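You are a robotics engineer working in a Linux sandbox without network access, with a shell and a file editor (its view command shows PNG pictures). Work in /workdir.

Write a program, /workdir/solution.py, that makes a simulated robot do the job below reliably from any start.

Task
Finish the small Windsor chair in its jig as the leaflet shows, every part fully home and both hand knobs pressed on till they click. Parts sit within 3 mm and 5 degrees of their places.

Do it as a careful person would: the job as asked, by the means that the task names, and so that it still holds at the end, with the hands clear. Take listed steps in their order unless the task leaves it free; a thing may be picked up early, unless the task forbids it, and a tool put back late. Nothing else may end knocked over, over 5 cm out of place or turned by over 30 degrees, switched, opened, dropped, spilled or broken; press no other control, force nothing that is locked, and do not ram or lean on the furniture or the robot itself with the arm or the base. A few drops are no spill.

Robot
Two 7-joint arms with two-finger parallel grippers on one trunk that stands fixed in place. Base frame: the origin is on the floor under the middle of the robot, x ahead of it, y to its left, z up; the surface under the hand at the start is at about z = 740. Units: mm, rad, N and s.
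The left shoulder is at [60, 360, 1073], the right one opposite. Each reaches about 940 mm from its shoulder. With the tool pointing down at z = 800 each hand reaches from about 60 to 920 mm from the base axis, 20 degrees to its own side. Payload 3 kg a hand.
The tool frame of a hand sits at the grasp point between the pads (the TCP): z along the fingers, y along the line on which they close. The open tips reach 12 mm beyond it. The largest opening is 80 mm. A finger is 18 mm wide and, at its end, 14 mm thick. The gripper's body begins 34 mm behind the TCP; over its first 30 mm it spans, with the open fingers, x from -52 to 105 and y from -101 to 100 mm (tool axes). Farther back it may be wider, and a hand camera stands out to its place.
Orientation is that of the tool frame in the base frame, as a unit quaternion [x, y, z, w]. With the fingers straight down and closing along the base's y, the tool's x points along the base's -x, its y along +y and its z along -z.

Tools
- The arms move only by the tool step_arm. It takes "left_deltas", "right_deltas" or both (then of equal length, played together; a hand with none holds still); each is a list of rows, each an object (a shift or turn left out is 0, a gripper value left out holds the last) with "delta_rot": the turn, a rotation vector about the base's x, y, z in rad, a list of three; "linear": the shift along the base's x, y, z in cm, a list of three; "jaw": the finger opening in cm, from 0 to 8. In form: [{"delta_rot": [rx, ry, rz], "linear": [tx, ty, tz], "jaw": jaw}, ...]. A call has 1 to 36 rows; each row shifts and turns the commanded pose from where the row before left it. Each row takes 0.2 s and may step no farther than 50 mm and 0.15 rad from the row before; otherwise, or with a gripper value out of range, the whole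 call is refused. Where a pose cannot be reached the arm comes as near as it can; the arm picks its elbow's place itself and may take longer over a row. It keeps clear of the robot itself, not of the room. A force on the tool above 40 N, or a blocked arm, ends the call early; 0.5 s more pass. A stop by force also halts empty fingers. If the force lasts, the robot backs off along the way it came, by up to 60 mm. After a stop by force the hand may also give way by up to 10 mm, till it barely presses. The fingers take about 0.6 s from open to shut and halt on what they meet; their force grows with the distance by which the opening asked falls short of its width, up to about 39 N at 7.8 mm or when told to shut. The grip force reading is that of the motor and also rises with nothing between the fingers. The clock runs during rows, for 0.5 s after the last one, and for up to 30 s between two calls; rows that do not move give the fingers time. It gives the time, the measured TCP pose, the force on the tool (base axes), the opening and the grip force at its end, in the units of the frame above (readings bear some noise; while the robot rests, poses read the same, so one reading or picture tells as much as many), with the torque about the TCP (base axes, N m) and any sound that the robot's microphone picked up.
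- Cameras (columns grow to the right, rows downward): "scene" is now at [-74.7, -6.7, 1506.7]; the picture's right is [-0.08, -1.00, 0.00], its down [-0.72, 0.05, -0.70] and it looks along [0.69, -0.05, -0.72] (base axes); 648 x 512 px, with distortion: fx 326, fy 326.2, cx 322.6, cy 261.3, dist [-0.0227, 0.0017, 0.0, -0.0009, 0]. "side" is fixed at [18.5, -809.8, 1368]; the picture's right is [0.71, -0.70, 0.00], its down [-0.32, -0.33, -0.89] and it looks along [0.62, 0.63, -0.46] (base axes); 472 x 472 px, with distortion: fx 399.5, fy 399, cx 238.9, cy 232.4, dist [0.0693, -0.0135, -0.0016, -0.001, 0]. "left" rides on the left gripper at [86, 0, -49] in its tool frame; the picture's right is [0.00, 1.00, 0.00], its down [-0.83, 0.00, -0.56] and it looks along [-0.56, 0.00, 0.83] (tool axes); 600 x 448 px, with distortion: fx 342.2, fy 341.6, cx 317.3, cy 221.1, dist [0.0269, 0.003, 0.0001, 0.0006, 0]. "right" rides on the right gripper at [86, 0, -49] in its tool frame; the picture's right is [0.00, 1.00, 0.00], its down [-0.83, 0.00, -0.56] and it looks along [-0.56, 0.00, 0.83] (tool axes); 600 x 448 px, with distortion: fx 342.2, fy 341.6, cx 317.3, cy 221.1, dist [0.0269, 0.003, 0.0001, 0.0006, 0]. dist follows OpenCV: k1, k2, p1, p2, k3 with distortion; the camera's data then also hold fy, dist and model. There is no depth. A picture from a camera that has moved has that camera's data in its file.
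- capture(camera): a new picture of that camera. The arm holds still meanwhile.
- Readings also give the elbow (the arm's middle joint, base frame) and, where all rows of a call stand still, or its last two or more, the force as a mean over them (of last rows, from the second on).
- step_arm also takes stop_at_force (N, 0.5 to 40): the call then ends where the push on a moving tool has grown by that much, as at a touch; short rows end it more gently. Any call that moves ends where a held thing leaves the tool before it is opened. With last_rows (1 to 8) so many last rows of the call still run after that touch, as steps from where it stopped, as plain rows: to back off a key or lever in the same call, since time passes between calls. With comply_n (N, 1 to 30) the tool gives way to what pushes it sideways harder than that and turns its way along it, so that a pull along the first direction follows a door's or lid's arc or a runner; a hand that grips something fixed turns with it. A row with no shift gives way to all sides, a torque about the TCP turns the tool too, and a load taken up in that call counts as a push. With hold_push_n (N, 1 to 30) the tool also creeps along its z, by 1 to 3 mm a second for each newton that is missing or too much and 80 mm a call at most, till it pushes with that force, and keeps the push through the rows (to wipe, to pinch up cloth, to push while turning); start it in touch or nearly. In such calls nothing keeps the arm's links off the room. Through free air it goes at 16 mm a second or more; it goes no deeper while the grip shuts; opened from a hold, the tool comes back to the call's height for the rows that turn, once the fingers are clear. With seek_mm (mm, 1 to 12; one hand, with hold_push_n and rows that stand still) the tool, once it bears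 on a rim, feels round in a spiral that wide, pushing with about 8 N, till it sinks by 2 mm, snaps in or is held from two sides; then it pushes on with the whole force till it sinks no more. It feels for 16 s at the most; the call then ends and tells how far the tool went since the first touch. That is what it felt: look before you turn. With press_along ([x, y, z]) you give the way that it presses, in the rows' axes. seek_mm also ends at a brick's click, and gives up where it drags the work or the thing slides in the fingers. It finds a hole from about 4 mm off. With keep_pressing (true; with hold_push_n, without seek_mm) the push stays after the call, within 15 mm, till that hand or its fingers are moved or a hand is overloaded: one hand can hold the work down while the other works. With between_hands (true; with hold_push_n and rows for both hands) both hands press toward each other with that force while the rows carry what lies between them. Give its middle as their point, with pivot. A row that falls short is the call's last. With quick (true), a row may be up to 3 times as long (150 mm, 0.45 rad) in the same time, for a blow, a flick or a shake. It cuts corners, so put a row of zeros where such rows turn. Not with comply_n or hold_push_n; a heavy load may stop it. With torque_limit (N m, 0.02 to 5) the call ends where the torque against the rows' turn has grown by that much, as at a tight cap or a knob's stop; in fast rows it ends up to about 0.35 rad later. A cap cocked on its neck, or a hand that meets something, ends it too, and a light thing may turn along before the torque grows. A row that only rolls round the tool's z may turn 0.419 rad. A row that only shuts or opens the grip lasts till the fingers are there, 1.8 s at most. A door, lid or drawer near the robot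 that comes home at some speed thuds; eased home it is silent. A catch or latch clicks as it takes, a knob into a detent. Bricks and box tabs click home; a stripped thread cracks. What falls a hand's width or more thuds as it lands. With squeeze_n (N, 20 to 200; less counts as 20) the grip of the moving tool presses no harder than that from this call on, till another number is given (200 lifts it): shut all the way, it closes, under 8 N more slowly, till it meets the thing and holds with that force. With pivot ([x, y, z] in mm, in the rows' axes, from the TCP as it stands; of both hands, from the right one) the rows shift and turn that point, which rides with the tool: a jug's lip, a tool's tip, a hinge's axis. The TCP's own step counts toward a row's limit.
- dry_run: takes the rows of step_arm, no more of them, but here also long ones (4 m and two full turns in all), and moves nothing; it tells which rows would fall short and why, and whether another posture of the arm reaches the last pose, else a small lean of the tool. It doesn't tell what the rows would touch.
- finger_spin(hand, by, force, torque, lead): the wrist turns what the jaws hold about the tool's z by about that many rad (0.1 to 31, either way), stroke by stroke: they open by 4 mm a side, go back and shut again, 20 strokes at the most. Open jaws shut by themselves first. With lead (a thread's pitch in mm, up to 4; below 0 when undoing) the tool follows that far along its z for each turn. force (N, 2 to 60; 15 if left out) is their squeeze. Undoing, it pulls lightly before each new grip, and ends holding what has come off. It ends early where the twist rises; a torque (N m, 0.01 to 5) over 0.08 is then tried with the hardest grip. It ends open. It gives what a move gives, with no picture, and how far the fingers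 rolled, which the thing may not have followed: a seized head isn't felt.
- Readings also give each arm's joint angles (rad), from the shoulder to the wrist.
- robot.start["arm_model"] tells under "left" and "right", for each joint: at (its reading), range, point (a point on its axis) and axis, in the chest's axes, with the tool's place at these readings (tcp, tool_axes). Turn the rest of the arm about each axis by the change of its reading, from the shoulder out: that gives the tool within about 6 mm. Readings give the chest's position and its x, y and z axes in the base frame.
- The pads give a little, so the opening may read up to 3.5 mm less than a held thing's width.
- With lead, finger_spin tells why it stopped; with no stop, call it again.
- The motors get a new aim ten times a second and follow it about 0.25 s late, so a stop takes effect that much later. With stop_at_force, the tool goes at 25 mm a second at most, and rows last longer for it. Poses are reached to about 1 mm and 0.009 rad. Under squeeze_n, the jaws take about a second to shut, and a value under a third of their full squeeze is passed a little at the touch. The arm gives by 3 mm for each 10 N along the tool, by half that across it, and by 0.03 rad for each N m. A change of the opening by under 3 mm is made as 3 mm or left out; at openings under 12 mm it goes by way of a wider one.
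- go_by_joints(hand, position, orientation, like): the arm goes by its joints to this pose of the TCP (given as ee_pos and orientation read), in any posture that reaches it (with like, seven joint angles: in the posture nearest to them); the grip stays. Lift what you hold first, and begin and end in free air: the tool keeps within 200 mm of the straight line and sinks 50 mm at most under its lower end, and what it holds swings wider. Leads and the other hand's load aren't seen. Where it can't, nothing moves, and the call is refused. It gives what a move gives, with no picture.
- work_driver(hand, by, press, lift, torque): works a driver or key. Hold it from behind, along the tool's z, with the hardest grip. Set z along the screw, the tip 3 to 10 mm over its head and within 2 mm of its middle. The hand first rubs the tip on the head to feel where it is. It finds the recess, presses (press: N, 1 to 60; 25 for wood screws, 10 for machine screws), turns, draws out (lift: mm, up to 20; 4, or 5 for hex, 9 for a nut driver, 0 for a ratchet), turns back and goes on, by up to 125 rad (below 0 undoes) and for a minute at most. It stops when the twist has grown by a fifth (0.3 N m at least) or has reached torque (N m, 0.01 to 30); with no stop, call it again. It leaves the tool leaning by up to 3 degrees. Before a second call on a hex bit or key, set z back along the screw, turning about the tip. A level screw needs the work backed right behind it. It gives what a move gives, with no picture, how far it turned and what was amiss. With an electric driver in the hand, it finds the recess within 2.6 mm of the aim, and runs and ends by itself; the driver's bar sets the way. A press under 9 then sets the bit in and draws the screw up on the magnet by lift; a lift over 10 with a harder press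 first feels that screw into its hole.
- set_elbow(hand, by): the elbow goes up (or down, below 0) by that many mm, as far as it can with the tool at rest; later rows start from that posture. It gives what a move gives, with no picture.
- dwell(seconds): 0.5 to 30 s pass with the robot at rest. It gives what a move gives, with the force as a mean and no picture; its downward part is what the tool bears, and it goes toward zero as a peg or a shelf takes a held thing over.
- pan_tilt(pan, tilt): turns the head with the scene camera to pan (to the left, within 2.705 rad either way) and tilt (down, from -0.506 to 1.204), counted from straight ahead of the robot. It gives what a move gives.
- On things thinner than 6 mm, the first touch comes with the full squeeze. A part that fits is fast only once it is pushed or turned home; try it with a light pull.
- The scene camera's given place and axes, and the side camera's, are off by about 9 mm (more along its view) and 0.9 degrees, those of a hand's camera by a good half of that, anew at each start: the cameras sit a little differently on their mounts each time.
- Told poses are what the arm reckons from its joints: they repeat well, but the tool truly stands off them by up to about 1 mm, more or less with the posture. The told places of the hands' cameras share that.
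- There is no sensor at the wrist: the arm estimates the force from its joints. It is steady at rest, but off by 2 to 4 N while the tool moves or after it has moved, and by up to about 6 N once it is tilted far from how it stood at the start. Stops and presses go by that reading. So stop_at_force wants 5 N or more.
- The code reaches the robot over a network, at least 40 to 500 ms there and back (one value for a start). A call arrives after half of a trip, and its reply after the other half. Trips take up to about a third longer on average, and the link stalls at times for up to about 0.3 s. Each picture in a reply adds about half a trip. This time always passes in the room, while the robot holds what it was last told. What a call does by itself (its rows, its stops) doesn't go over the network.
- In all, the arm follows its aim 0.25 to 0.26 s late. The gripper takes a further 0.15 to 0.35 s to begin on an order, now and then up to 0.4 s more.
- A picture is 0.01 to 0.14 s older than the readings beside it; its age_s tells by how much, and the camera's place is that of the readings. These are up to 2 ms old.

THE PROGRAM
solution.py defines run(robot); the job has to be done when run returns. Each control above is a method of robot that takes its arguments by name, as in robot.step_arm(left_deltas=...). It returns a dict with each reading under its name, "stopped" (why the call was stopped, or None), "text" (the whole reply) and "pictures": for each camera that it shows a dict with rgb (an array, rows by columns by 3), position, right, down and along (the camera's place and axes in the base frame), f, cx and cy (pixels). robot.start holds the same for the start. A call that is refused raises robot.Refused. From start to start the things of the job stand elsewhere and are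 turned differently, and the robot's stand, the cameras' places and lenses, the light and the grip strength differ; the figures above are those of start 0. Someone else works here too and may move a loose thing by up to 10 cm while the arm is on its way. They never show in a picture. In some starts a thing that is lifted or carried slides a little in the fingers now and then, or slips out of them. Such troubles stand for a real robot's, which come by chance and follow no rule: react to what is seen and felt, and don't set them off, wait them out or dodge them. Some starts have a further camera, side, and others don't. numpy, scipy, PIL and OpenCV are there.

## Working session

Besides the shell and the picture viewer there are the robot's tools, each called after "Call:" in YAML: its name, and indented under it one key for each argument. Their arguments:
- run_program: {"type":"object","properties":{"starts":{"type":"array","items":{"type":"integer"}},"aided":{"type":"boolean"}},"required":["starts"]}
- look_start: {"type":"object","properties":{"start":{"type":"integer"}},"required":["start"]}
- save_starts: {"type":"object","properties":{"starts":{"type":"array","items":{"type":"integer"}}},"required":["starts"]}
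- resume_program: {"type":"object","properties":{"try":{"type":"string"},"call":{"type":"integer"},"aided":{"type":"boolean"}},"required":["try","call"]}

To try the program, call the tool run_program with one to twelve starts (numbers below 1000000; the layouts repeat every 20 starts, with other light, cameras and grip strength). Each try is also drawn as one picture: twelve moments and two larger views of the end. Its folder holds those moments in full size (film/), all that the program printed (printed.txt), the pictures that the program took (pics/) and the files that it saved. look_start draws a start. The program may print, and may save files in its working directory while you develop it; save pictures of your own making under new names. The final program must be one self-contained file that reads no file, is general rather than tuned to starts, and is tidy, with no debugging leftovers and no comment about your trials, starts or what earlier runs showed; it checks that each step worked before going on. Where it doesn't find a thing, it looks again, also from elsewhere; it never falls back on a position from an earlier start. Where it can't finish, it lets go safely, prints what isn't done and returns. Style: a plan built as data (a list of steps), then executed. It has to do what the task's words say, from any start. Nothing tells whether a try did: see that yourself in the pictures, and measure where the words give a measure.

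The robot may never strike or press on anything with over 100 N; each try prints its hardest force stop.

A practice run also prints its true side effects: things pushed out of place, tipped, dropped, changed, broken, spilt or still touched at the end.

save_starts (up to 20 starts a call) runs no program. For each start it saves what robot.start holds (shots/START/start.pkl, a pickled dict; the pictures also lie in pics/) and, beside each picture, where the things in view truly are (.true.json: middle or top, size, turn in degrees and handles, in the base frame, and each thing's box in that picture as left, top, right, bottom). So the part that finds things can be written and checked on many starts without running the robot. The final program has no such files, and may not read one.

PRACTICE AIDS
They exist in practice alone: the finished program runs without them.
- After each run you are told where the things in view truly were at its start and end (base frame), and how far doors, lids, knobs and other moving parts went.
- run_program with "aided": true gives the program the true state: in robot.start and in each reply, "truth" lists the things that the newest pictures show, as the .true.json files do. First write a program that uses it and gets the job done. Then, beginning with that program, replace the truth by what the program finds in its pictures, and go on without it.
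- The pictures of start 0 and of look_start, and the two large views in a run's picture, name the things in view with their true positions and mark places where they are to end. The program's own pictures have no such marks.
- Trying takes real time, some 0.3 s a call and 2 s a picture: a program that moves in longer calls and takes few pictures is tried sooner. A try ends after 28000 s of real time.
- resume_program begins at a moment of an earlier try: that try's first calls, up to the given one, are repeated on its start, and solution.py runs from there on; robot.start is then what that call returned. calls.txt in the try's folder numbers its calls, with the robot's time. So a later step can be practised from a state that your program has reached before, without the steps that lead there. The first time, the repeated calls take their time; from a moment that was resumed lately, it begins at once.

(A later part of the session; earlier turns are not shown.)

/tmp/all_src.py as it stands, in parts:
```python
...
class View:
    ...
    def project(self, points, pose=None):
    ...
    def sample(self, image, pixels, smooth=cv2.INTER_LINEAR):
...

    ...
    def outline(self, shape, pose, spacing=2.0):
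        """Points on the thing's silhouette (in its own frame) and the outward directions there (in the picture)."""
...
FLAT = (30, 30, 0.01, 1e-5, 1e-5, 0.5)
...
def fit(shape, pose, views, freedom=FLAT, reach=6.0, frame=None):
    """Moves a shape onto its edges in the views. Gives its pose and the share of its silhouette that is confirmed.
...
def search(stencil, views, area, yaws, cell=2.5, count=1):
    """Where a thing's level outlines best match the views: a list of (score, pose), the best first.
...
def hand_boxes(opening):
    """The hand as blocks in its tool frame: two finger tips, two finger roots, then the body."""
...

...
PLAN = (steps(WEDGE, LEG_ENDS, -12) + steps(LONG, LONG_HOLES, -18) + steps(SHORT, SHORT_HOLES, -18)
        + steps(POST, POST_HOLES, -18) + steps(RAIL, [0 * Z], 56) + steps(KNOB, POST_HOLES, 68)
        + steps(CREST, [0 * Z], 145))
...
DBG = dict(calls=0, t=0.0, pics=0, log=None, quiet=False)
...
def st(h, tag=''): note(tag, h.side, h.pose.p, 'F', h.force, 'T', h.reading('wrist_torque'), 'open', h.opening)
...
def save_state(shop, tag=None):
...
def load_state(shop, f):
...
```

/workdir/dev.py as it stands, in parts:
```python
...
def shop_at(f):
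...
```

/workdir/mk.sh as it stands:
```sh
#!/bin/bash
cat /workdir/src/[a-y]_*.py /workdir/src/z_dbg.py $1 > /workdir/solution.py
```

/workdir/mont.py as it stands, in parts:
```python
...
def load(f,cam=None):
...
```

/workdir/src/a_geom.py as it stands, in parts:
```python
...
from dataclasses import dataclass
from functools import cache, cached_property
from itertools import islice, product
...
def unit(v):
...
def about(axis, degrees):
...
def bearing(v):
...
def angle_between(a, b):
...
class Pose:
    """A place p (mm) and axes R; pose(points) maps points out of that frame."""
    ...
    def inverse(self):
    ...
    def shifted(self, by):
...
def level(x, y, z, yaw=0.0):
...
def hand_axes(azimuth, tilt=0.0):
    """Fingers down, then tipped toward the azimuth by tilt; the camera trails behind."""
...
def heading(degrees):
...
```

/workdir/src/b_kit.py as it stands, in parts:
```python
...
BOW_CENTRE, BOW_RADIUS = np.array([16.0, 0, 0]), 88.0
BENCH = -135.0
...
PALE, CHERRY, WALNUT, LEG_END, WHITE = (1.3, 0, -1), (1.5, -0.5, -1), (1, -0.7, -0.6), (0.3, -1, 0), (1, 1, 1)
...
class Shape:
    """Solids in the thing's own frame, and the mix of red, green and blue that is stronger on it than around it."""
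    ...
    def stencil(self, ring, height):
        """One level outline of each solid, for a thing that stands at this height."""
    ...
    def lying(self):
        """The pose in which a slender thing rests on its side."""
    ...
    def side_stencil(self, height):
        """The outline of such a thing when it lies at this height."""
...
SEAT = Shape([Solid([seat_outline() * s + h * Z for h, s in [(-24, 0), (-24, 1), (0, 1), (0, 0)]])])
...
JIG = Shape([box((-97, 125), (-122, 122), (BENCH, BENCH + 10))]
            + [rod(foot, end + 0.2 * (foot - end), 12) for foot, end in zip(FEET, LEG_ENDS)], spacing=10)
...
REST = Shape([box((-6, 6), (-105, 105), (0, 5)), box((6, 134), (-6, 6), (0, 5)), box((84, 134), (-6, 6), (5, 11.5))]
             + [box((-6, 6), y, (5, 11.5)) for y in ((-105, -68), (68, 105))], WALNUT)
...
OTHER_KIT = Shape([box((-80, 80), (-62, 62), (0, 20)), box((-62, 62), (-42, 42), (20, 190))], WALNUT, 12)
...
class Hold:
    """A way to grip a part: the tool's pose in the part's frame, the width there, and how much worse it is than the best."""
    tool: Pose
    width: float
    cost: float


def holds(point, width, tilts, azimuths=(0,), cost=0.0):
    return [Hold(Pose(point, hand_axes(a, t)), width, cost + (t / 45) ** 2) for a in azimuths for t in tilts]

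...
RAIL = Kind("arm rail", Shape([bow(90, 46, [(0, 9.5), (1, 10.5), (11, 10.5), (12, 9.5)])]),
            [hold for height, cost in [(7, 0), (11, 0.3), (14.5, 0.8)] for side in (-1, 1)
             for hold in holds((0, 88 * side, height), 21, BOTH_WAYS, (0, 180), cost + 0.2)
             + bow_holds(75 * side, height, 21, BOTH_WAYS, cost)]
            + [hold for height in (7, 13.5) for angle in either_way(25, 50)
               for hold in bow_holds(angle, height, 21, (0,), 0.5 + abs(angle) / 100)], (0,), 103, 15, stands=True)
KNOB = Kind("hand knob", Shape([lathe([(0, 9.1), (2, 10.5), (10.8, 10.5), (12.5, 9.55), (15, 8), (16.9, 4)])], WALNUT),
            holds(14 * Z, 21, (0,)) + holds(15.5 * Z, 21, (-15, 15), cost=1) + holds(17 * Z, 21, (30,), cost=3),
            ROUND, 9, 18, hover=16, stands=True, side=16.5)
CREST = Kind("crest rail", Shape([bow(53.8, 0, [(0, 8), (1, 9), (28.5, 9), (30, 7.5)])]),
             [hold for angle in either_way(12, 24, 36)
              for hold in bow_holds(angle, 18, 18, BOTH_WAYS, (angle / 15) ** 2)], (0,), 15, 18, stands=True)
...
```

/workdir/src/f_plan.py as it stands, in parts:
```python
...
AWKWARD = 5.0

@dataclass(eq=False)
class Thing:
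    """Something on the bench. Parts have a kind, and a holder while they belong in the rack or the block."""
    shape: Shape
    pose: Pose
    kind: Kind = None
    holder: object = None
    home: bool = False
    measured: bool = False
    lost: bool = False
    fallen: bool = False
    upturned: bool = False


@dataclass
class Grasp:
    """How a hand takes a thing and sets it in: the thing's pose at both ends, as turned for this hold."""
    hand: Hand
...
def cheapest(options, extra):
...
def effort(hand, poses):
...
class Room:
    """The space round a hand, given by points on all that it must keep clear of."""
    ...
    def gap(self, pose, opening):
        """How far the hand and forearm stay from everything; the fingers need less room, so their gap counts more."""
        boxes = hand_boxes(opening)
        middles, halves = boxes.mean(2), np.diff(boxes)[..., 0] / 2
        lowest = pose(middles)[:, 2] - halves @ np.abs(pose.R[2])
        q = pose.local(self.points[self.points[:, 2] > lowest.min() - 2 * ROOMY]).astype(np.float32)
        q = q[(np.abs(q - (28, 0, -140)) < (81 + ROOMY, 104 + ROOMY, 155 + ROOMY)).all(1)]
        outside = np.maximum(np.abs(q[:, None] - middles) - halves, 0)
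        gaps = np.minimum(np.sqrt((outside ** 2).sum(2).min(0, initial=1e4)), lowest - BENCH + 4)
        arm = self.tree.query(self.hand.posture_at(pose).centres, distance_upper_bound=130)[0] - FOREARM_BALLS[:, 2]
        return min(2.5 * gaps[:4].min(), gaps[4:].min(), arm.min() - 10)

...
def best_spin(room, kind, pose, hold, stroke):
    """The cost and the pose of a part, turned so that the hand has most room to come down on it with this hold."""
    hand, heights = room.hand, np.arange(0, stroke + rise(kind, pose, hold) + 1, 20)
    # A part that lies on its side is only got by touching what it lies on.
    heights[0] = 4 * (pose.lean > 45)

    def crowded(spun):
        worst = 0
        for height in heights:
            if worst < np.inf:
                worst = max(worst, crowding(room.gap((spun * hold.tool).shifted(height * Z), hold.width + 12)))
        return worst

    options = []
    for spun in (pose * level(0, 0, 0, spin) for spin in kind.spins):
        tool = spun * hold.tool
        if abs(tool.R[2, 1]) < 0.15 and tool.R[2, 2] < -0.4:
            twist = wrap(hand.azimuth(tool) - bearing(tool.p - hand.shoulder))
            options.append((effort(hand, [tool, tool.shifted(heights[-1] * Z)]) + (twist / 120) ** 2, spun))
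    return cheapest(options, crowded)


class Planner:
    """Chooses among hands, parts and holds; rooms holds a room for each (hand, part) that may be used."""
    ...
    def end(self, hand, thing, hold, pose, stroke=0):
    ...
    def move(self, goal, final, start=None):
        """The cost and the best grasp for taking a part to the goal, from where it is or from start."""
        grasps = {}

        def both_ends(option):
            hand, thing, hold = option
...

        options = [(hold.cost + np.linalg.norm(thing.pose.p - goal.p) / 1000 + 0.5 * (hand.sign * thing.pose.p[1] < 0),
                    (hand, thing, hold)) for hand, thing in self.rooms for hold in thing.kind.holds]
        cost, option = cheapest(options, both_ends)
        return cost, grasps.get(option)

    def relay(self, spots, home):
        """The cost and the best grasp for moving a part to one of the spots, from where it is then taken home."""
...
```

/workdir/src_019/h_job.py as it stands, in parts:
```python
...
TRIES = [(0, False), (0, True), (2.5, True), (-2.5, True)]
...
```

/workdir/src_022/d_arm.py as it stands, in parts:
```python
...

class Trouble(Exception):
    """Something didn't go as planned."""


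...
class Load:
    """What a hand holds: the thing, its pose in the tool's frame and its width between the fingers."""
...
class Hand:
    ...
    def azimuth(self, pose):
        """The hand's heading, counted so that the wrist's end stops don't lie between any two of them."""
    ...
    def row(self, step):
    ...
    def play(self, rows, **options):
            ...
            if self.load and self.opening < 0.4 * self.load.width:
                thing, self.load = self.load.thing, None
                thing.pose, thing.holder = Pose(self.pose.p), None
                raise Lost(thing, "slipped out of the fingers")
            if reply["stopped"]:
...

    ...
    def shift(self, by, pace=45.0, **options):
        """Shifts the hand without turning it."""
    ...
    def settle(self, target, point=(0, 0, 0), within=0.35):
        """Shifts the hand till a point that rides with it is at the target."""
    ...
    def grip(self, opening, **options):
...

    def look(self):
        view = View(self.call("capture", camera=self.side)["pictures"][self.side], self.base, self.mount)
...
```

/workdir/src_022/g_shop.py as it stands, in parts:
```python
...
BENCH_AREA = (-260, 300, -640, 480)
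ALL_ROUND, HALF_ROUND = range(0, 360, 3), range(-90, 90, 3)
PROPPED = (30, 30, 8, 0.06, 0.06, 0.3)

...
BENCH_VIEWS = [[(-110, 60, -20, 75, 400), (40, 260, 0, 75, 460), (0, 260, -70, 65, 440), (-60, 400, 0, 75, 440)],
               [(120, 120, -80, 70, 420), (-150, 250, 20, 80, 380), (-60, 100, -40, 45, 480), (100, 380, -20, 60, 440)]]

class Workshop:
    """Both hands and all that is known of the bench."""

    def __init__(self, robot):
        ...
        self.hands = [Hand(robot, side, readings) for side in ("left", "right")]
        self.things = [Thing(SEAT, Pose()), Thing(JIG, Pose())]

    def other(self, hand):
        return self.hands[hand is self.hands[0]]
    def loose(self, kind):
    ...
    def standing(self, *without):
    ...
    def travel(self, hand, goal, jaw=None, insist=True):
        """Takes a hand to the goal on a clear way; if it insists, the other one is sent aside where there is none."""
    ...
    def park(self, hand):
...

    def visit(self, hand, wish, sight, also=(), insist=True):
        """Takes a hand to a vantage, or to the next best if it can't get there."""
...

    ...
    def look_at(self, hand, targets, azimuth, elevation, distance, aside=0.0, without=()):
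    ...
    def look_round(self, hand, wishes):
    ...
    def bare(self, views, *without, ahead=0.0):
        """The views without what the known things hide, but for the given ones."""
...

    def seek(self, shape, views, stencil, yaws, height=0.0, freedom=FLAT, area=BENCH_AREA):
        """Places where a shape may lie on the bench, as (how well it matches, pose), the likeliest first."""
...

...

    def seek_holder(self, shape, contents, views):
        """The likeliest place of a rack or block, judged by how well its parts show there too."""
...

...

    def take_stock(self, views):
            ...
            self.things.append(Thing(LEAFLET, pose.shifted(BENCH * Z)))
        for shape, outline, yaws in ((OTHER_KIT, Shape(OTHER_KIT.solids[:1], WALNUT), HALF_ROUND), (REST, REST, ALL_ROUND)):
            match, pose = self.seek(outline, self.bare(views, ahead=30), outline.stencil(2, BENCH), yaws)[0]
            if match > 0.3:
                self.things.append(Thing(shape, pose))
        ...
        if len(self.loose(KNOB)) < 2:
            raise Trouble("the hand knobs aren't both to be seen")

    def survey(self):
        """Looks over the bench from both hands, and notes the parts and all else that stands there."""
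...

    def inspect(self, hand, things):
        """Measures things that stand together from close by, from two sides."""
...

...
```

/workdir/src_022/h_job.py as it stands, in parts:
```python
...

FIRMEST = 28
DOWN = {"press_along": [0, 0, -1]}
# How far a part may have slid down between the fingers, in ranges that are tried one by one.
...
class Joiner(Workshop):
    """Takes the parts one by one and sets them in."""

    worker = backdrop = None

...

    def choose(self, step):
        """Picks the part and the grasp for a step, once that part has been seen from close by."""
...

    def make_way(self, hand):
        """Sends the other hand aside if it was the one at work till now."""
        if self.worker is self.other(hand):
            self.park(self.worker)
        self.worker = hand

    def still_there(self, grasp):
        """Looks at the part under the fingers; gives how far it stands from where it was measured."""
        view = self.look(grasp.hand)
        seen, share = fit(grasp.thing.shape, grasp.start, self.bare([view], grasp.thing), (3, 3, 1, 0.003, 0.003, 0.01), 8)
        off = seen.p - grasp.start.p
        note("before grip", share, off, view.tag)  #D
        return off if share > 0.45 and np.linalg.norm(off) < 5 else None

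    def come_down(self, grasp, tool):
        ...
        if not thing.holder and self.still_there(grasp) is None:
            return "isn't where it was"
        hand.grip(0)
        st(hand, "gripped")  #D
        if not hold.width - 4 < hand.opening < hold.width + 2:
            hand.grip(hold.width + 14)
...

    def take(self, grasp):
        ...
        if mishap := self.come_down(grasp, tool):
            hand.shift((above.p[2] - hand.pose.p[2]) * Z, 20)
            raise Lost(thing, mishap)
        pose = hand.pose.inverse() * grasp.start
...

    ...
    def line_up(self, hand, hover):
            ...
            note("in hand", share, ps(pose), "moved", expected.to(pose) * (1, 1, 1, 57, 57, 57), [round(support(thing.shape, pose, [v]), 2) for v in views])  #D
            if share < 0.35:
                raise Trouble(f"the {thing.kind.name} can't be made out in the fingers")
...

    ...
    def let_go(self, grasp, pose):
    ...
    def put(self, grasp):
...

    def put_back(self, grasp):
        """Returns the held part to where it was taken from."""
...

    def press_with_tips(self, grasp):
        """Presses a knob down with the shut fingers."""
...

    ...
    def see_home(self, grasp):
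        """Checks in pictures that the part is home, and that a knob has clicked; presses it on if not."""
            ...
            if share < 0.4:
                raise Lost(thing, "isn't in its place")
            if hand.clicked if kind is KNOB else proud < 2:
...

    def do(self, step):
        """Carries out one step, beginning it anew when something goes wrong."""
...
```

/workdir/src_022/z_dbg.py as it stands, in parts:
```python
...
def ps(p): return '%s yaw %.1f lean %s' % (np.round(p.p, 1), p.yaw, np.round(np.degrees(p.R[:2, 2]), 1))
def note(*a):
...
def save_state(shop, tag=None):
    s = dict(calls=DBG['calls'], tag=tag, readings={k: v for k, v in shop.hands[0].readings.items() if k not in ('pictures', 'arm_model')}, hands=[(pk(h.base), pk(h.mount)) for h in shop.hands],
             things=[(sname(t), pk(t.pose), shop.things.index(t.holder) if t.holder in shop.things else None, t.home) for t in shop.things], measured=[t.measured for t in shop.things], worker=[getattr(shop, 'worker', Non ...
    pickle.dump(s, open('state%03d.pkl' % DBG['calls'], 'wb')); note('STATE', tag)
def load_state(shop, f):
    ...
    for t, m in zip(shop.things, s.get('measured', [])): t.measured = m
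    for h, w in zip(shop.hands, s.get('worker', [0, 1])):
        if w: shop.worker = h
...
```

```bash
cd /workdir && cat > ed.py <<'E'
def sub(f,a,b):
    s=open('/workdir/src/'+f).read(); assert s.count(a)==1,(f,a,s.count(a)); open('/workdir/src/'+f,'w').write(s.replace(a,b))
def cut(f,a,b,new):
    """replace from a up to (not including) b"""
    s=open('/workdir/src/'+f).read(); assert s.count(a)==1,(f,a,s.count(a)); i=s.index(a); j=s.index(b,i+1) if b else len(s)
    open('/workdir/src/'+f,'w').write(s[:i]+new+s[j:])
E
python - <<'E'
from ed import *
# ---- arm
cut('d_arm.py','class Trouble(Exception)','@dataclass\nclass Load','''class Hopeless(Exception):
    """The job can't be finished."""


class Trouble(Exception):
    """Something didn't go as planned; it is worth another try."""


class Blocked(Trouble):
    """A hand can't get to where it should."""


class Lost(Trouble):
    """A part isn't where it was thought to be."""

    def __init__(self, thing, how="isn't where it was"):
        super().__init__(f"the {thing.kind.name} {how}")
        thing.lost, thing.measured = True, False


class Fallen(Lost):
    """A part is lost and may lie any way up."""

    def __init__(self, thing, how):
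        super().__init__(thing, how)
        thing.fallen, thing.holder = True, None


''')
sub('d_arm.py','''                thing, self.load = self.load.thing, None
                thing.pose, thing.holder = Pose(self.pose.p), None
                raise Lost(thing, "slipped out of the fingers")''','''                thing = self.load.thing
                thing.pose, self.load = self.pose * self.load.pose, None
                raise Fallen(thing, "slipped out of the fingers")''')
# ---- shop
sub('g_shop.py','''ALL_ROUND, HALF_ROUND = range(0, 360, 3), range(-90, 90, 3)
''','''FLOORS = [(BENCH, BENCH_AREA), (BENCH + 10, (-100, 130, -125, 125)), (0, (-85, 120, -110, 110))]
ALL_ROUND, HALF_ROUND, OTHER_HALF = range(0, 360, 3), range(-90, 90, 3), range(90, 270, 3)
''')
cut('g_shop.py','    def seek(self','    def seek_holder','''    def seek(self, shape, views, stencil, yaws, rest=Pose(BENCH * Z), freedom=FLAT, area=BENCH_AREA):
        """Places where a shape may lie, as (how well it matches, pose), the likeliest first."""
        found = []
        for score, guess in search(stencil, views, area, yaws, count=5):
            pose, share = fit(shape, guess * rest, views, freedom)
            found.append((0.5 * (share + score), pose))
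        found.sort(key=lambda f: -f[0])
        note("seek", [(round(s, 2), np.round(p.p).astype(int).tolist(), round(p.yaw)) for s, p in found[:3]])  #D
        return found

    def seek_part(self, kind, views, area=BENCH_AREA):
        """Places where a part may stand upright on the bench."""
        height, freedom = (BENCH + 8, PROPPED) if kind is RAIL else (BENCH, FLAT)
        return self.seek(kind.shape, views, kind.shape.stencil(3, height), [0] if kind is KNOB else ALL_ROUND,
                         Pose(height * Z), freedom, area)

    def seek_fallen(self, kind, views, area):
        """Places where a fallen part may have come to rest: on the bench, the jig's foot or the seat."""
        found, shape = [], kind.shape
        for (floor, bounds), yaws in product(FLOORS, (HALF_ROUND, OTHER_HALF)):
            within = np.clip(area, np.repeat(bounds[::2], 2), np.repeat(bounds[1::2], 2))
            if min(np.diff(within)[::2]) < 10:
                continue
            if kind.stands:
                found += self.seek(shape, views, shape.stencil(3, floor), yaws, Pose(floor * Z), PROPPED, within)
            if kind.side:
                found += self.seek(shape, views, shape.side_stencil(floor), yaws, shape.lying.shifted(floor * Z), PROPPED, within)
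        return sorted(found, key=lambda f: -f[0])

''')
sub('g_shop.py','''        for shape, outline, yaws in ((OTHER_KIT, Shape(OTHER_KIT.solids[:1], WALNUT), HALF_ROUND), (REST, REST, ALL_ROUND)):
            match, pose = self.seek(outline, self.bare(views, ahead=30), outline.stencil(2, BENCH), yaws)[0]
''','''        for shape, lowest, yaws in ((OTHER_KIT, 1, HALF_ROUND), (REST, 2, ALL_ROUND)):
            plinth = Shape(shape.solids[:lowest], WALNUT)
            match, pose = self.seek(plinth, self.bare(views, ahead=30), plinth.stencil(2, BENCH), yaws)[0]
''')
sub('g_shop.py','''        self.things = [Thing(SEAT, Pose()), Thing(JIG, Pose())]
''','''        self.things = [Thing(SEAT, Pose()), Thing(JIG, Pose())]
        self.top = None
''')
sub('g_shop.py','''            raise Trouble("the hand knobs aren't both to be seen")
''','''            raise Trouble("the hand knobs aren't both to be seen")
        self.top = Delaunay(np.concatenate([pose(shape.points)[::5, :2] for shape, pose in self.standing()]))
''')
cut('g_shop.py','    def inspect(self',None,'''    def close_views(self, hand, things):
        """Pictures of things that stand together, from close by and from two sides."""
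        points = np.concatenate([thing.points for thing in things])
        middle, size = (points.min(0) + points.max(0)) / 2, np.ptp(points, axis=0).max()
        ahead = bearing(middle - hand.shoulder)
        targets = middle + 0.3 * size * np.array([X, -X, Y, -Y])
        return [self.look_at(hand, targets, ahead + aside * hand.sign, 55, 150 + 0.55 * size, without=things)
                for aside in (35, -35)]

    def inspect(self, hand, things):
        """Measures things that stand together."""
        views = self.close_views(hand, things)
        for thing in things:
            clear, freedom = self.bare(views, thing), PROPPED if thing.kind is RAIL or thing.fallen else FLAT
            pose, share = max((fit(thing.shape, thing.pose, clear, freedom, reach) for reach in (5, 11)), key=lambda f: f[1])
            note("inspect", thing.kind.name, share, ps(pose), pose.p - thing.pose.p, [v.tag for v in views])  #D
            if share > 0.5:
                thing.pose, thing.measured = pose, True
                thing.upturned = thing.kind is CREST and thing.fallen and holes_show(pose, clear)

    def nearest_hand(self, thing):
        """The hand on a thing's side, with the other one sent aside."""
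        hand = self.hands[int(thing.points[:, 1].mean() < 0)]
        self.park(self.other(hand))
        return hand

    def lookouts(self, thing):
        """Yields ever more views, with the area that they cover: first round a thing's last place, then the whole bench."""
        hand, spot = self.nearest_hand(thing), np.r_[thing.points[:, :2].mean(0), BENCH]
        views = [self.look_at(hand, spot, bearing(spot - hand.shoulder) + aside, 70, 400) for aside in (35, -35)]
        yield views, round_about(thing.pose.p, 180)
        for wishes in BENCH_VIEWS:
            for hand in self.hands:
                self.park(self.other(hand))
                views += self.look_round(hand, wishes)
            yield views, BENCH_AREA

    def find_holder(self, thing, views, _):
        holder, group = thing.holder, [t for t in self.things if t.holder is thing.holder]
        contents = [(t.kind, holder.pose.inverse() * t.pose) for t in group]
        match, pose = self.seek_holder(holder.shape, contents, self.bare(views, holder, *group, ahead=30))
        if match > 0.45:
            holder.pose = pose
            for t, (_, spot) in zip(group, contents):
                t.pose, t.measured = pose * spot, False
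        return match > 0.45

    def find_moved(self, thing, views, area):
        match, thing.pose = self.seek_part(thing.kind, self.bare(views), area)[0]
        return match > 0.6

    def find_fallen(self, thing, views, area):
        """Goes to the likeliest places in turn, till the part shows there from close by."""
        tried = []
        for match, thing.pose in self.seek_fallen(thing.kind, self.bare(views), area):
            middle = thing.points.mean(0)
            if match < 0.5 or len(tried) == 3 or any(np.linalg.norm(middle - other) < 40 for other in tried):
                continue
            tried.append(middle)
            note("FALLEN?", match, ps(thing.pose), [v.tag for v in views])  #D
            close = self.bare(self.close_views(self.nearest_hand(thing), [thing]))
            reach = 25 + np.linalg.norm(middle - thing.pose.p)
            match, thing.pose = self.seek_fallen(thing.kind, close, round_about(middle, reach))[0]
            note("FALLEN close", match, ps(thing.pose), [v.tag for v in close])  #D
            if match > 0.62:
                return True
        return False

    def refind(self, thing):
        """Finds a part that isn't where it was, or the holder in which it stands."""
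        find = self.find_holder if thing.holder else self.find_fallen if thing.fallen else self.find_moved
        if not any(find(thing, *lookout) for lookout in self.lookouts(thing)):
            raise Hopeless(f"the {thing.kind.name} isn't to be seen anywhere")
        thing.lost = False

    def free_spots(self, thing):
        """Poses in which a part may be laid on the bench, each with a cost: per turn, the best on each side of the chair."""
        others = cKDTree(np.concatenate([pose(shape.points)[:, :2] for shape, pose in self.standing(thing)]))
        places = np.array(list(product(range(-260, 200, 20), range(-460, 461, 20))), float)
        spots = []
        for yaw in range(0, 360, 30):
            rest = level(0, 0, BENCH, yaw) * (thing.shape.lying if thing.pose.lean > 45 else Pose())
            middle = rest(thing.shape.points)[:, :2].mean(0)
            outlines = places[:, None] + (rest(thing.shape.points[::17])[:, :2] - middle)
            gaps = others.query(outlines, distance_upper_bound=60)[0].min(1).clip(0, 60)
            costs = np.linalg.norm(places - thing.points[:, :2].mean(0), axis=1) / 400 + (60 - gaps) / 30
            costs[(gaps < 15) | (self.top.find_simplex(outlines) < 0).any(1)] = np.inf
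            for side in (places[:, 1] < 0, places[:, 1] >= 0):
                best = np.where(side, costs, np.inf).argmin()
                spots.append((costs[best], rest.shifted(np.r_[places[best] - middle, 0])))
        return spots
''')
sub('g_shop.py','''class Workshop:''','''def round_about(point, reach):
    return point[0] - reach, point[0] + reach, point[1] - reach, point[1] + reach


def holes_show(crest, views):
    """Whether the crest rail lies with its holes up."""
    spots = crest(BOW_CENTRE + BOW_RADIUS * heading(np.arange(-40.0, 41, 10)) + 30 * Z)
    light = np.mean([view.sample(view.rgb, view.project(spots)[None])[0].sum(1) for view in views], 0)
    note("holes", light[::2] / np.median(light[1::2]))  #D
    return np.median(light[::2]) < 0.85 * np.median(light[1::2])


class Workshop:''')
sub('f_plan.py','''    upturned: bool = False
''','''    upturned: bool = False

    @property
    def points(self):
        return self.pose(self.shape.points)
''')
E
cat >> src/z_dbg.py <<'E'
    
E
python - <<'E'
from ed import *
sub('z_dbg.py',"    for h, w in zip(shop.hands, s.get('worker', [0, 1])):","""    for t, m in zip(shop.things, s.get('flags', [])): t.lost, t.fallen, t.upturned = m
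    shop.top = Delaunay(s['top']) if s.get('top') is not None else Delaunay(np.concatenate([p(sh.points)[::5, :2] for sh, p in shop.standing()]))
    for h, w in zip(shop.hands, s.get('worker', [0, 1])):""")
sub('z_dbg.py',"measured=[t.measured for t in shop.things],","measured=[t.measured for t in shop.things], flags=[(t.lost, t.fallen, t.upturned) for t in shop.things], top=shop.top and shop.top.points[np.unique(shop.top.convex_hull)],")
s=open('src/z_dbg.py').read().rstrip()+'\n'; open('src/z_dbg.py','w').write(s)
E
cat > t.py <<'E'
from dev import *
# relay planning on all surveyed layouts, at the rail and crest steps
for d in sorted(glob.glob('runs/022*')):
    for k,step in ((15,PLAN[15]),(18,PLAN[18])):
        l=[l for l in open(d+'/log.txt') if l.endswith(f'STATE {k}\n')]
        if not l: continue
        sh=shop_at(d+'/state%03d.pkl'%int(l[0][1:].split()[0])); th=sh.loose(step.kind)[0]; t0=time.time()
        P=Planner({(h,th):Room(h,sh.standing(th)) for h in sh.hands}); c,g=P.move(step.home,True); t1=time.time()
        spots=sh.free_spots(th); c2,g2=P.relay(spots,step.home)
        print(d[-3:],step.kind.name,'direct %.1f'%c,g and g.hold.tool.p,'| spots',sum(s[0]<np.inf for s in spots),'relay %.1f'%c2,g2 and (g2.hand.side,g2.hold.tool.p,np.round(g2.goal.p),round(g2.goal.yaw)),'%.1fs %.1fs'%(t1-t0,time.time()-t1))
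E
python t.py
```

```text
120 arm rail direct 1.8 [ 0. 88. 11.] | spots 4 relay 10.3 ('right', array([ 0. , 88. , 14.5]), array([  26., -335., -135.]), -120) 0.8s 3.8s
120 crest rail direct 6.5 [ 87.19 -51.73  18.  ] | spots 19 relay 8.0 ('right', array([ 87.19, -51.73,  18.  ]), array([-177., -216., -135.]), -30) 0.3s 7.3s
121 arm rail direct 3.7 [ 0.  88.  14.5] | spots 10 relay 6.3 ('right', array([ 0. , 88. , 14.5]), array([  95., -314., -135.]), -30) 1.1s 5.3s
121 crest rail direct 6.5 [102.08 -18.3   18.  ] | spots 24 relay 5.2 ('right', array([102.08,  18.3 ,  18.  ]), array([-209., -320., -135.]), 0) 0.3s 8.5s
122 arm rail direct 3.3 [ 38.78 -85.     7.  ] | spots 1 relay 9.7 ('right', array([38.78, 85.  , 14.5 ]), array([ 172., -460., -135.]), 180) 1.2s 1.6s
122 crest rail direct 2.9 [102.08 -18.3   18.  ] | spots 17 relay 5.0 ('right', array([104.,   0.,  18.]), array([-177., -284., -135.]), 30) 0.2s 4.9s
123 arm rail direct 4.7 [ 0.  88.  14.5] | spots 2 relay 7.8 ('right', array([ 0. , 88. , 14.5]), array([  26., -315., -135.]), -120) 1.1s 2.1s
123 crest rail direct 1.1 [104.   0.  18.] | spots 20 relay 5.1 ('left', array([104.,   0.,  18.]), array([-177., -284., -135.]), 30) 0.1s 5.1s
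124 arm rail direct 4.3 [ 0.  88.  14.5] | spots 9 relay 8.3 ('right', array([ 0. , 88. , 14.5]), array([  26., -335., -135.]), -120) 0.8s 4.7s
124 crest rail direct 3.3 [102.08  18.3   18.  ] | spots 20 relay 5.0 ('right', array([104.,   0.,  18.]), array([-229., -260., -135.]), 0) 0.2s 3.6s
125 arm rail direct 2.5 [ 0.  88.  14.5] | spots 0 relay inf None 1.2s 1.1s
125 crest rail direct 2.0 [104.   0.  18.] | spots 16 relay 5.7 ('right', array([104.,   0.,  18.]), array([ -23., -316., -135.]), -150) 0.2s 4.2s
126 arm rail direct 6.8 [ 0.  88.  14.5] | spots 8 relay 12.2 ('right', array([ 72.57, -67.41,  13.5 ]), array([ 115., -254., -135.]), -30) 0.8s 4.1s
127 arm rail direct 11.8 [38.78 85.    7.  ] | spots 6 relay 6.1 ('right', array([ 72.57, -67.41,  13.5 ]), array([  48., -320., -135.]), 0) 1.1s 5.5s
127 crest rail direct 5.0 [104.   0.  18.] | spots 22 relay 6.8 ('right', array([104.,   0.,  18.]), array([  16., -143., -135.]), -60) 0.3s 7.4s
130 arm rail direct 1.8 [  0.  -88.   14.5] | spots 3 relay 6.2 ('right', array([  0. , -88. ,  14.5]), array([  88., -300., -135.]), 0) 1.0s 2.8s
130 crest rail direct 1.5 [104.   0.  18.] | spots 24 relay 5.1 ('right', array([104.,   0.,  18.]), array([-189., -300., -135.]), 0) 0.1s 6.0s
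131 arm rail direct 3.3 [ 0.  88.  14.5] | spots 4 relay 7.3 ('right', array([ 0. , 88. , 14.5]), array([  26., -315., -135.]), -120) 1.0s 3.1s
131 crest rail direct 1.3 [104.   0.  18.] | spots 17 relay 5.0 ('right', array([104.,   0.,  18.]), array([-229., -240., -135.]), 0) 0.1s 3.3s
138 arm rail direct 6.2 [ 38.78 -85.     7.  ] | spots 5 relay 6.6 ('right', array([ 38.78, -85.  ,  14.5 ]), array([  68., -300., -135.]), 0) 1.3s 4.1s
138 crest rail direct 1.2 [104.   0.  18.] | spots 19 relay 5.2 ('left', array([104.,   0.,  18.]), array([-197., -264., -135.]), 30) 0.1s 7.1s
139 arm rail direct 4.4 [38.78 85.   11.  ] | spots 12 relay 5.8 ('right', array([38.78, 85.  , 14.5 ]), array([  88., -320., -135.]), 0) 1.1s 6.8s
139 crest rail direct 1.3 [104.   0.  18.] | spots 19 relay 5.1 ('left', array([104.,   0.,  18.]), array([-229., -240., -135.]), 0) 0.1s 5.6s
```

```bash
cd /workdir && python - <<'E'
from ed import *
sub('f_plan.py','''    # A part that lies on its side is only got by touching what it lies on.
    heights[0] = 4 * (pose.lean > 45)
''','')
sub('f_plan.py','''        """How far the hand and forearm stay from everything; the fingers need less room, so their gap counts more."""
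        boxes = hand_boxes(opening)
        middles, halves = boxes.mean(2), np.diff(boxes)[..., 0] / 2
''','''        """How far the hand and forearm stay from everything; the fingers need less room, and next to none below."""
        boxes = hand_boxes(opening)
        middles, halves = boxes.mean(2), np.diff(boxes)[..., 0] / 2
        middles[:4] += 4 * pose.R[2]
''')
sub('f_plan.py','lowest - BENCH + 4)','lowest - BENCH)')
E
python t.py | cut -c1-150
```

```text
120 arm rail direct 1.3 [ 0. 88. 11.] | spots 4 relay 10.3 ('right', array([ 0. , 88. , 14.5]), array([  26., -335., -135.]), -120) 0.7s 4.5s
120 crest rail direct 6.5 [ 87.19 -51.73  18.  ] | spots 19 relay 8.0 ('right', array([ 87.19, -51.73,  18.  ]), array([-177., -216., -135.]), -30) 0.
121 arm rail direct 3.7 [ 0.  88.  14.5] | spots 10 relay 6.2 ('right', array([95.76, 37.19, 13.5 ]), array([  75., -446., -135.]), 30) 1.0s 5.5s
121 crest rail direct 6.5 [102.08 -18.3   18.  ] | spots 24 relay 5.2 ('right', array([102.08,  18.3 ,  18.  ]), array([-209., -320., -135.]), 0) 0.2s
122 arm rail direct 1.8 [ 0.  88.  14.5] | spots 1 relay 9.7 ('right', array([ 0. , 88. , 14.5]), array([ 172., -460., -135.]), 180) 1.1s 1.7s
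122 crest rail direct 2.9 [102.08 -18.3   18.  ] | spots 17 relay 5.0 ('right', array([104.,   0.,  18.]), array([-177., -284., -135.]), 30) 0.2s 4.7s
123 arm rail direct 4.7 [ 0.  88.  14.5] | spots 2 relay 7.8 ('right', array([ 0. , 88. , 14.5]), array([  26., -315., -135.]), -120) 1.1s 2.1s
123 crest rail direct 1.1 [104.   0.  18.] | spots 20 relay 5.1 ('left', array([104.,   0.,  18.]), array([-177., -284., -135.]), 30) 0.1s 5.5s
124 arm rail direct 4.3 [ 0.  88.  14.5] | spots 9 relay 8.3 ('right', array([ 0. , 88. , 14.5]), array([  26., -335., -135.]), -120) 0.8s 4.7s
124 crest rail direct 3.3 [102.08  18.3   18.  ] | spots 20 relay 5.0 ('right', array([104.,   0.,  18.]), array([-229., -260., -135.]), 0) 0.2s 3.6s
125 arm rail direct 2.5 [ 0.  88.  14.5] | spots 0 relay inf None 1.2s 1.2s
125 crest rail direct 2.0 [104.   0.  18.] | spots 16 relay 5.7 ('right', array([104.,   0.,  18.]), array([ -23., -316., -135.]), -150) 0.2s 3.9s
126 arm rail direct 3.2 [38.78 85.   14.5 ] | spots 8 relay 9.4 ('right', array([38.78, 85.  , 14.5 ]), array([  88., -280., -135.]), 0) 0.8s 4.2s
127 arm rail direct 4.0 [ 0.  88.  14.5] | spots 6 relay 6.1 ('right', array([ 72.57, -67.41,  13.5 ]), array([  48., -320., -135.]), 0) 1.2s 5.4s
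127 crest rail direct 5.7 [104.   0.  18.] | spots 22 relay 6.8 ('right', array([104.,   0.,  18.]), array([  16., -143., -135.]), -60) 0.2s 6.9s
130 arm rail direct 1.3 [  0. -88.  11.] | spots 3 relay 6.2 ('right', array([ 38.78, -85.  ,  14.5 ]), array([  88., -300., -135.]), 0) 0.6s 2.9s
130 crest rail direct 1.5 [104.   0.  18.] | spots 24 relay 5.1 ('right', array([104.,   0.,  18.]), array([-189., -300., -135.]), 0) 0.1s 5.6s
131 arm rail direct 3.3 [ 0.  88.  14.5] | spots 4 relay 7.3 ('right', array([ 0. , 88. , 14.5]), array([  26., -315., -135.]), -120) 0.8s 2.8s
131 crest rail direct 1.3 [104.   0.  18.] | spots 17 relay 5.0 ('right', array([104.,   0.,  18.]), array([-229., -240., -135.]), 0) 0.1s 3.1s
138 arm rail direct 2.0 [  0.  -88.   14.5] | spots 5 relay 6.6 ('right', array([ 38.78, -85.  ,  14.5 ]), array([  68., -300., -135.]), 0) 1.1s 4.1s
138 crest rail direct 1.2 [104.   0.  18.] | spots 19 relay 5.2 ('left', array([104.,   0.,  18.]), array([-197., -264., -135.]), 30) 0.1s 6.7s
139 arm rail direct 2.1 [ 0.  88.  14.5] | spots 12 relay 5.8 ('right', array([38.78, 85.  , 14.5 ]), array([  88., -320., -135.]), 0) 1.1s 6.7s
139 crest rail direct 1.3 [104.   0.  18.] | spots 19 relay 5.1 ('left', array([104.,   0.,  18.]), array([-229., -240., -135.]), 0) 0.1s 5.7s
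```

```bash
cd /workdir && python - <<'E'
from ed import *
sub('f_plan.py','''        options = [(hold.cost + np.linalg.norm(thing.pose.p - goal.p) / 1000 + 0.5 * (hand.sign * thing.pose.p[1] < 0),
                    (hand, thing, hold)) for hand, thing in self.rooms for hold in thing.kind.holds]
''','''        options = [(hold.cost * (1 if final else 0.5) + np.linalg.norm(thing.pose.p - goal.p) / 1000
                    + 0.5 * (hand.sign * thing.pose.p[1] < 0), (hand, thing, hold))
                   for hand, thing in self.rooms for hold in thing.kind.holds]
''')
cut('h_job.py','    def choose(self','    def make_way','''    def planner(self, parts):
        return Planner({(hand, thing): Room(hand, self.standing(thing)) for hand in self.hands for thing in parts})

    def plan(self, step):
        """The best grasp for a step: straight to the chair, or first to a handier spot on the bench."""
        parts = [thing for thing in self.loose(step.kind) if thing.fallen][:1] or self.loose(step.kind)
        planner, first = self.planner(parts), parts[0]
        cost, grasp = planner.move(first.pose, False) if first.upturned else planner.move(step.home, True)
        if cost > AWKWARD and not (first.holder or first.upturned):
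            cost, grasp = min((cost, grasp), self.planner([first]).relay(self.free_spots(first), step.home), key=lambda f: f[0])
        if grasp is None:
            raise Hopeless(f"neither hand can take the {step.kind.name} to its place")
        grasp.cost = cost  #D
        return grasp

    def choose(self, step):
        """Picks the part and the grasp for a step, once that part has been seen from close by."""
        for thing in self.loose(step.kind):
            if thing.lost:
                self.refind(thing)
            if thing.fallen and not thing.measured:
                self.measure(self.nearest_hand(thing), thing)
        while True:
            grasp = self.plan(step)
            self.make_way(grasp.hand)
            if grasp.thing.measured:
                return grasp
            self.measure(grasp.hand, grasp.thing)

    def measure(self, hand, thing):
        self.inspect(hand, [t for t in self.things if t.holder is thing.holder] if thing.holder else [thing])
        if not thing.measured:
            raise Lost(thing)

''')
cut('h_job.py','    def make_way','    def still_there','')
sub('g_shop.py','''    def visit(self, hand''','''    def make_way(self, hand):
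        """Sends the other hand aside if it was the one at work till now."""
        if self.worker is self.other(hand):
            self.park(self.worker)
        self.worker = hand

    def visit(self, hand''')
sub('g_shop.py','self.top = None','self.top = self.worker = None')
sub('h_job.py','worker = backdrop = None','backdrop = None')
sub('g_shop.py','''        hand = self.hands[int(thing.points[:, 1].mean() < 0)]
''','''        hand = self.worker = self.hands[int(thing.points[:, 1].mean() < 0)]
''')
sub('g_shop.py','''            for hand in self.hands:
                self.park(self.other(hand))
                views += self.look_round(hand, wishes)
            yield views, BENCH_AREA
''','''            self.park(self.worker)
            for hand in self.hands:
                views += self.look_round(hand, wishes)
            yield views, BENCH_AREA
''')
sub('h_job.py','''        off = seen.p - grasp.start.p
        note("before grip", share, off, view.tag)  #D
        return off if share > 0.45 and np.linalg.norm(off) < 5 else None
''','''        point = grasp.hold.tool.p
        off = seen(point) - grasp.start(point)
        note("before grip", share, off, view.tag)  #D
        return off if share > 0.45 and np.linalg.norm(np.cross(off, unit(seen(point) - view.pose.p))) < 4.5 else None
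''')
sub('h_job.py','''            hand.shift((above.p[2] - hand.pose.p[2]) * Z, 20)
            raise Lost(thing, mishap)''','''            hand.shift((above.p[2] - hand.pose.p[2]) * Z, 20)
            raise Lost(thing, mishap) if thing.holder or mishap == MOVED else Fallen(thing, mishap)''')
sub('h_job.py','''            return "isn't where it was"''','''            return MOVED''')
sub('d_arm.py','''how="isn't where it was"''','how=MOVED')
sub('d_arm.py','class Hopeless(Exception):','''MOVED = "isn't where it was"


class Hopeless(Exception):''')
sub('h_job.py','if share < 0.35:','if share < 0.45:')
sub('h_job.py','''raise Lost(thing, "isn't in its place")''','''raise Fallen(thing, "isn't in its place")''')
cut('h_job.py','    def put_back','    def press_with_tips','')
cut('h_job.py','    def do(self',None,'''    # ------------------------------------------------------------ setting it aside

    def ease_level(self, hand, level_tool, lever):
        """Lays a rail flat that has swung down in the fingers, pivoting it on its low end."""
        sag = min(1, (hand.pose.p[2] - level_tool.p[2]) / np.linalg.norm(lever))
        way = lever * (1 - np.sqrt(1 - sag ** 2))
        note("ease", sag, lever, way)  #D
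        hand.shift(15 * Z)
        hand.shift(way, 20)
        hand.shift(-20 * Z, 5, stop_at_force=8)
        for step in (-way / 36, 0 * way):
            hand.play([hand.row(np.r_[step, 0, 0, 0])] * 36, hold_push_n=8, **DOWN)
            st(hand, "eased")  #D

    def put_down(self, grasp, goal):
        """Sets the held part down by touch, on the bench or in its holder."""
        hand, thing = grasp.hand, grasp.thing
        tool, ahead = goal * hand.load.pose.inverse(), heading(hand.azimuth(goal * grasp.hold.tool))
        lever = ahead * max((goal(thing.shape.points) - tool.p) @ ahead, key=abs) * (thing.kind in (RAIL, CREST))
        height = 40 + np.linalg.norm(lever)
        self.travel(hand, tool.shifted(height * Z))
        hand.settle(tool.p + height * Z)
        hand.shift(-(height + 2) * Z, 5, stop_at_force=8)
        short = hand.pose.p[2] - tool.p[2]
        note("put down", short, hand.force)  #D
        if thing.holder and short > 6:
            hand.play([{}] * 6, hold_push_n=8, seek_mm=4, **DOWN)
        elif lever.any() and short > 12:
            self.ease_level(hand, tool, lever)
            thing.lost = thing.fallen = True
        self.let_go(grasp, goal)
        thing.measured = False

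    def pass_over(self, grasp):
        """Passes an upturned part to the other hand, which thus has it the right way up; gives that hand's grasp."""
        giver, taker, thing = grasp.hand, self.other(grasp.hand), grasp.thing
        self.travel(giver, giver.base * Pose(MEETING, hand_axes(-90 * giver.sign, 85)))
        pose = giver.pose * giver.load.pose * Pose(30 * Z, about(X, 180))
        planner, spots = self.planner([thing]), self.free_spots(thing)
        options = [(cost + hold.cost + effort(taker, [tool]) + 6 * max(0, tool.R[2, 2]) + 3 * tool.R[2, 0], (hold, spot))
                   for hold in thing.kind.holds for tool in [pose * hold.tool] for cost, spot in spots
                   if np.linalg.norm(tool.p - giver.pose.p) > 33]
        option = cheapest(options, lambda option: planner.end(taker, thing, *option)[0])[1]
        if option is None:
            raise Blocked(f"the {taker.side} hand can't take the {thing.kind.name} over")
        hold, spot = option
        tool = pose * hold.tool
        note("pass", hold.tool.p, tool.p, tool.R, ps(spot))  #D
        self.travel(taker, tool * Pose(-60 * Z), jaw=hold.width + 20, insist=False)
        taker.shift(tool.p - taker.pose.p, 5, stop_at_force=8)
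        taker.grip(0)
        st(taker, "taken over")  #D
        if not hold.fits(taker.opening):
            taker.release(hold.width + 20)
            raise Trouble(f"the {taker.side} hand didn't get hold of the {thing.kind.name}")
        taker.load, thing.upturned = Load(thing, taker.pose.inverse() * pose, taker.opening), False
        self.grasp = Grasp(taker, thing, hold, spot, spot, False)
        giver.release(hold.width + 20)
        self.make_way(taker)
        return self.grasp

    # ------------------------------------------------------------ the steps

    def attempt(self, step):
        """Brings a part home, or at least to where it is better taken; tells whether it is home."""
        grasp = self.grasp = self.choose(step)
        tool = grasp.hold.tool  #D
        note("==", step.name, grasp.hand.side, "cost", grasp.cost, "tilt", round(angle_between(tool.R[:, 2], -Z)), tool.p, "az",  #D
             round(grasp.hand.azimuth(grasp.start * tool)), round(grasp.hand.azimuth(grasp.goal * tool)), "" if grasp.final else "RELAY " + ps(grasp.goal))  #D
        self.take(grasp)
        if grasp.final:
            self.put(grasp)
            self.see_home(grasp)
        else:
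            if grasp.thing.upturned:
                grasp = self.pass_over(grasp)
            self.put_down(grasp, grasp.goal)
        return grasp.final

    def put_back(self):
        """Returns what a hand still holds to where it came from."""
        if self.grasp and self.grasp.hand.load:
            self.put_down(self.grasp, self.grasp.start)

    def do(self, step):
        """Carries out one step, beginning it anew when something goes wrong."""
        for hand in self.hands:
            hand.barred.clear()
        for _ in range(TRIES):
            try:
                self.put_back()
                if self.attempt(step):
                    return
            except Trouble as trouble:
                print(f"{step.name}: {trouble}")
                note("RETRY", step.name, trouble)  #D
                save_state(self, "retry")  #D
        raise Hopeless(f"{step.name} failed {TRIES} times")

    def withdraw(self):
        """Puts down what is still held and takes both hands clear."""
        for action in [self.put_back] + [partial(self.park, hand) for hand in sorted(self.hands, key=lambda h: h is not self.worker)]:
            try:
                action()
            except Trouble as trouble:
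                print(f"While withdrawing: {trouble}")
''')
sub('h_job.py','backdrop = None','backdrop = grasp = None')
sub('h_job.py','FIRMEST = 28\n','TRIES = 9\nFIRMEST = 28\nMEETING = (500, 0, 1200)\n')
sub('h_job.py','if not hold.width - 4 < hand.opening < hold.width + 2:','if not hold.fits(hand.opening):')
sub('b_kit.py','''    width: float
    cost: float
''','''    width: float
    cost: float

    def fits(self, opening):
        return self.width - 4 < opening < self.width + 2
''')
sub('a_geom.py','import cache, cached_property','import cache, cached_property, partial')
sub('d_arm.py','''    def look(self):''','''    def release(self, opening):
        """Opens the fingers and draws them back."""
        self.load = None
        self.grip(opening)
        self.shift(-60 * self.pose.R[:, 2], 15)

    def look(self):''')
E
cat > xr.py <<'E'
import traceback
def run(robot):
    shop=DBG['shop']=Joiner(robot); load_state(shop,'/workdir/runs/022_start130/state688.pkl')
    t=shop.loose(CREST)[0]; t.lost=t.fallen=True; t.measured=False; t.pose=Pose(t.pose.p-(70,0,0))
    try:
        shop.do(PLAN[-1]); shop.withdraw(); print('DONE')
    except Exception as e:
        print('TROUBLE',e); note('TROUBLE',traceback.format_exc()[-900:]); save_state(shop,99)
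E
ls runs/022_start130/state*| tail -2; ./mk.sh xr.py; python -c "import solution"
```

```text
runs/022_start130/state663.pkl
runs/022_start130/state688.pkl
```

Call:
resume_program:
  try: "022_start130"
  call: 688

```text
start 130: the program ran to its end; ended at 1024 s after 103 calls; force stops 0; side effects: none; picture: runs/023_start130/film.png
truly, at the start (base frame, mm): long spindle middle [685.0, 253.0, 835.0], turned -99.0 degrees; long spindle middle [678.0, 209.0, 835.0], turned -99.0 degrees; long spindle middle [671.0, 164.0, 835.0], turned -99.0 degrees; long spindle middle [665.0, 120.0, 835.0], turned -99.0 degrees; long spindle middle [658.0, 75.0, 835.0], turned -99.0 degrees; short spindle middle [627.0, 239.0, 789.0], turned -99.0 degrees; short spindle middle [620.0, 195.0, 789.0], turned -99.0 degrees; short spindle middle [614.0, 150.0, 789.0], turned -99.0 degrees; short spindle middle [607.0, 106.0, 789.0], turned -99.0 degrees; arm post middle [569.0, 225.0, 793.0], turned -99.0 degrees; arm post middle [556.0, 136.0, 793.0], turned -99.0 degrees; bent arm rail middle [605.0, -422.0, 752.0], turned -171.0 degrees; curved crest rail middle [441.0, -397.0, 755.0], turned -92.0 degrees; walnut leg wedge middle [426.0, 281.0, 759.0], turned -127.0 degrees; walnut leg wedge middle [401.0, 249.0, 759.0], turned -127.0 degrees; walnut leg wedge middle [377.0, 218.0, 759.0], turned -127.0 degrees
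truly, at the end (base frame, mm): long spindle middle [595.0, -43.0, 946.0], turned -121.0 degrees; long spindle middle [610.0, -69.0, 946.0], turned -152.0 degrees; long spindle middle [615.0, -99.0, 946.0], turned 180.0 degrees; long spindle middle [610.0, -129.0, 946.0], turned 152.0 degrees; long spindle middle [594.0, -156.0, 946.0], turned -154.0 degrees; short spindle middle [567.0, -177.0, 900.0], turned 26.0 degrees; short spindle middle [567.0, -21.0, 900.0], turned -7.0 degrees; short spindle middle [533.0, -11.0, 900.0], turned -113.0 degrees; short spindle middle [533.0, -187.0, 900.0], turned -38.0 degrees; arm post middle [491.0, -11.0, 905.0], turned -123.0 degrees; arm post middle [491.0, -187.0, 904.0], turned -101.0 degrees; bent arm rail middle [548.0, -99.0, 937.0], turned -90.0 degrees; curved crest rail middle [597.0, -99.0, 1035.0], turned -91.0 degrees; walnut leg wedge middle [469.0, -47.0, 878.0], turned 90.0 degrees; walnut leg wedge middle [469.0, -151.0, 878.0], turned 90.0 degrees; walnut leg wedge middle [553.0, -63.0, 877.0], turned 90.0 degrees
DONE
```

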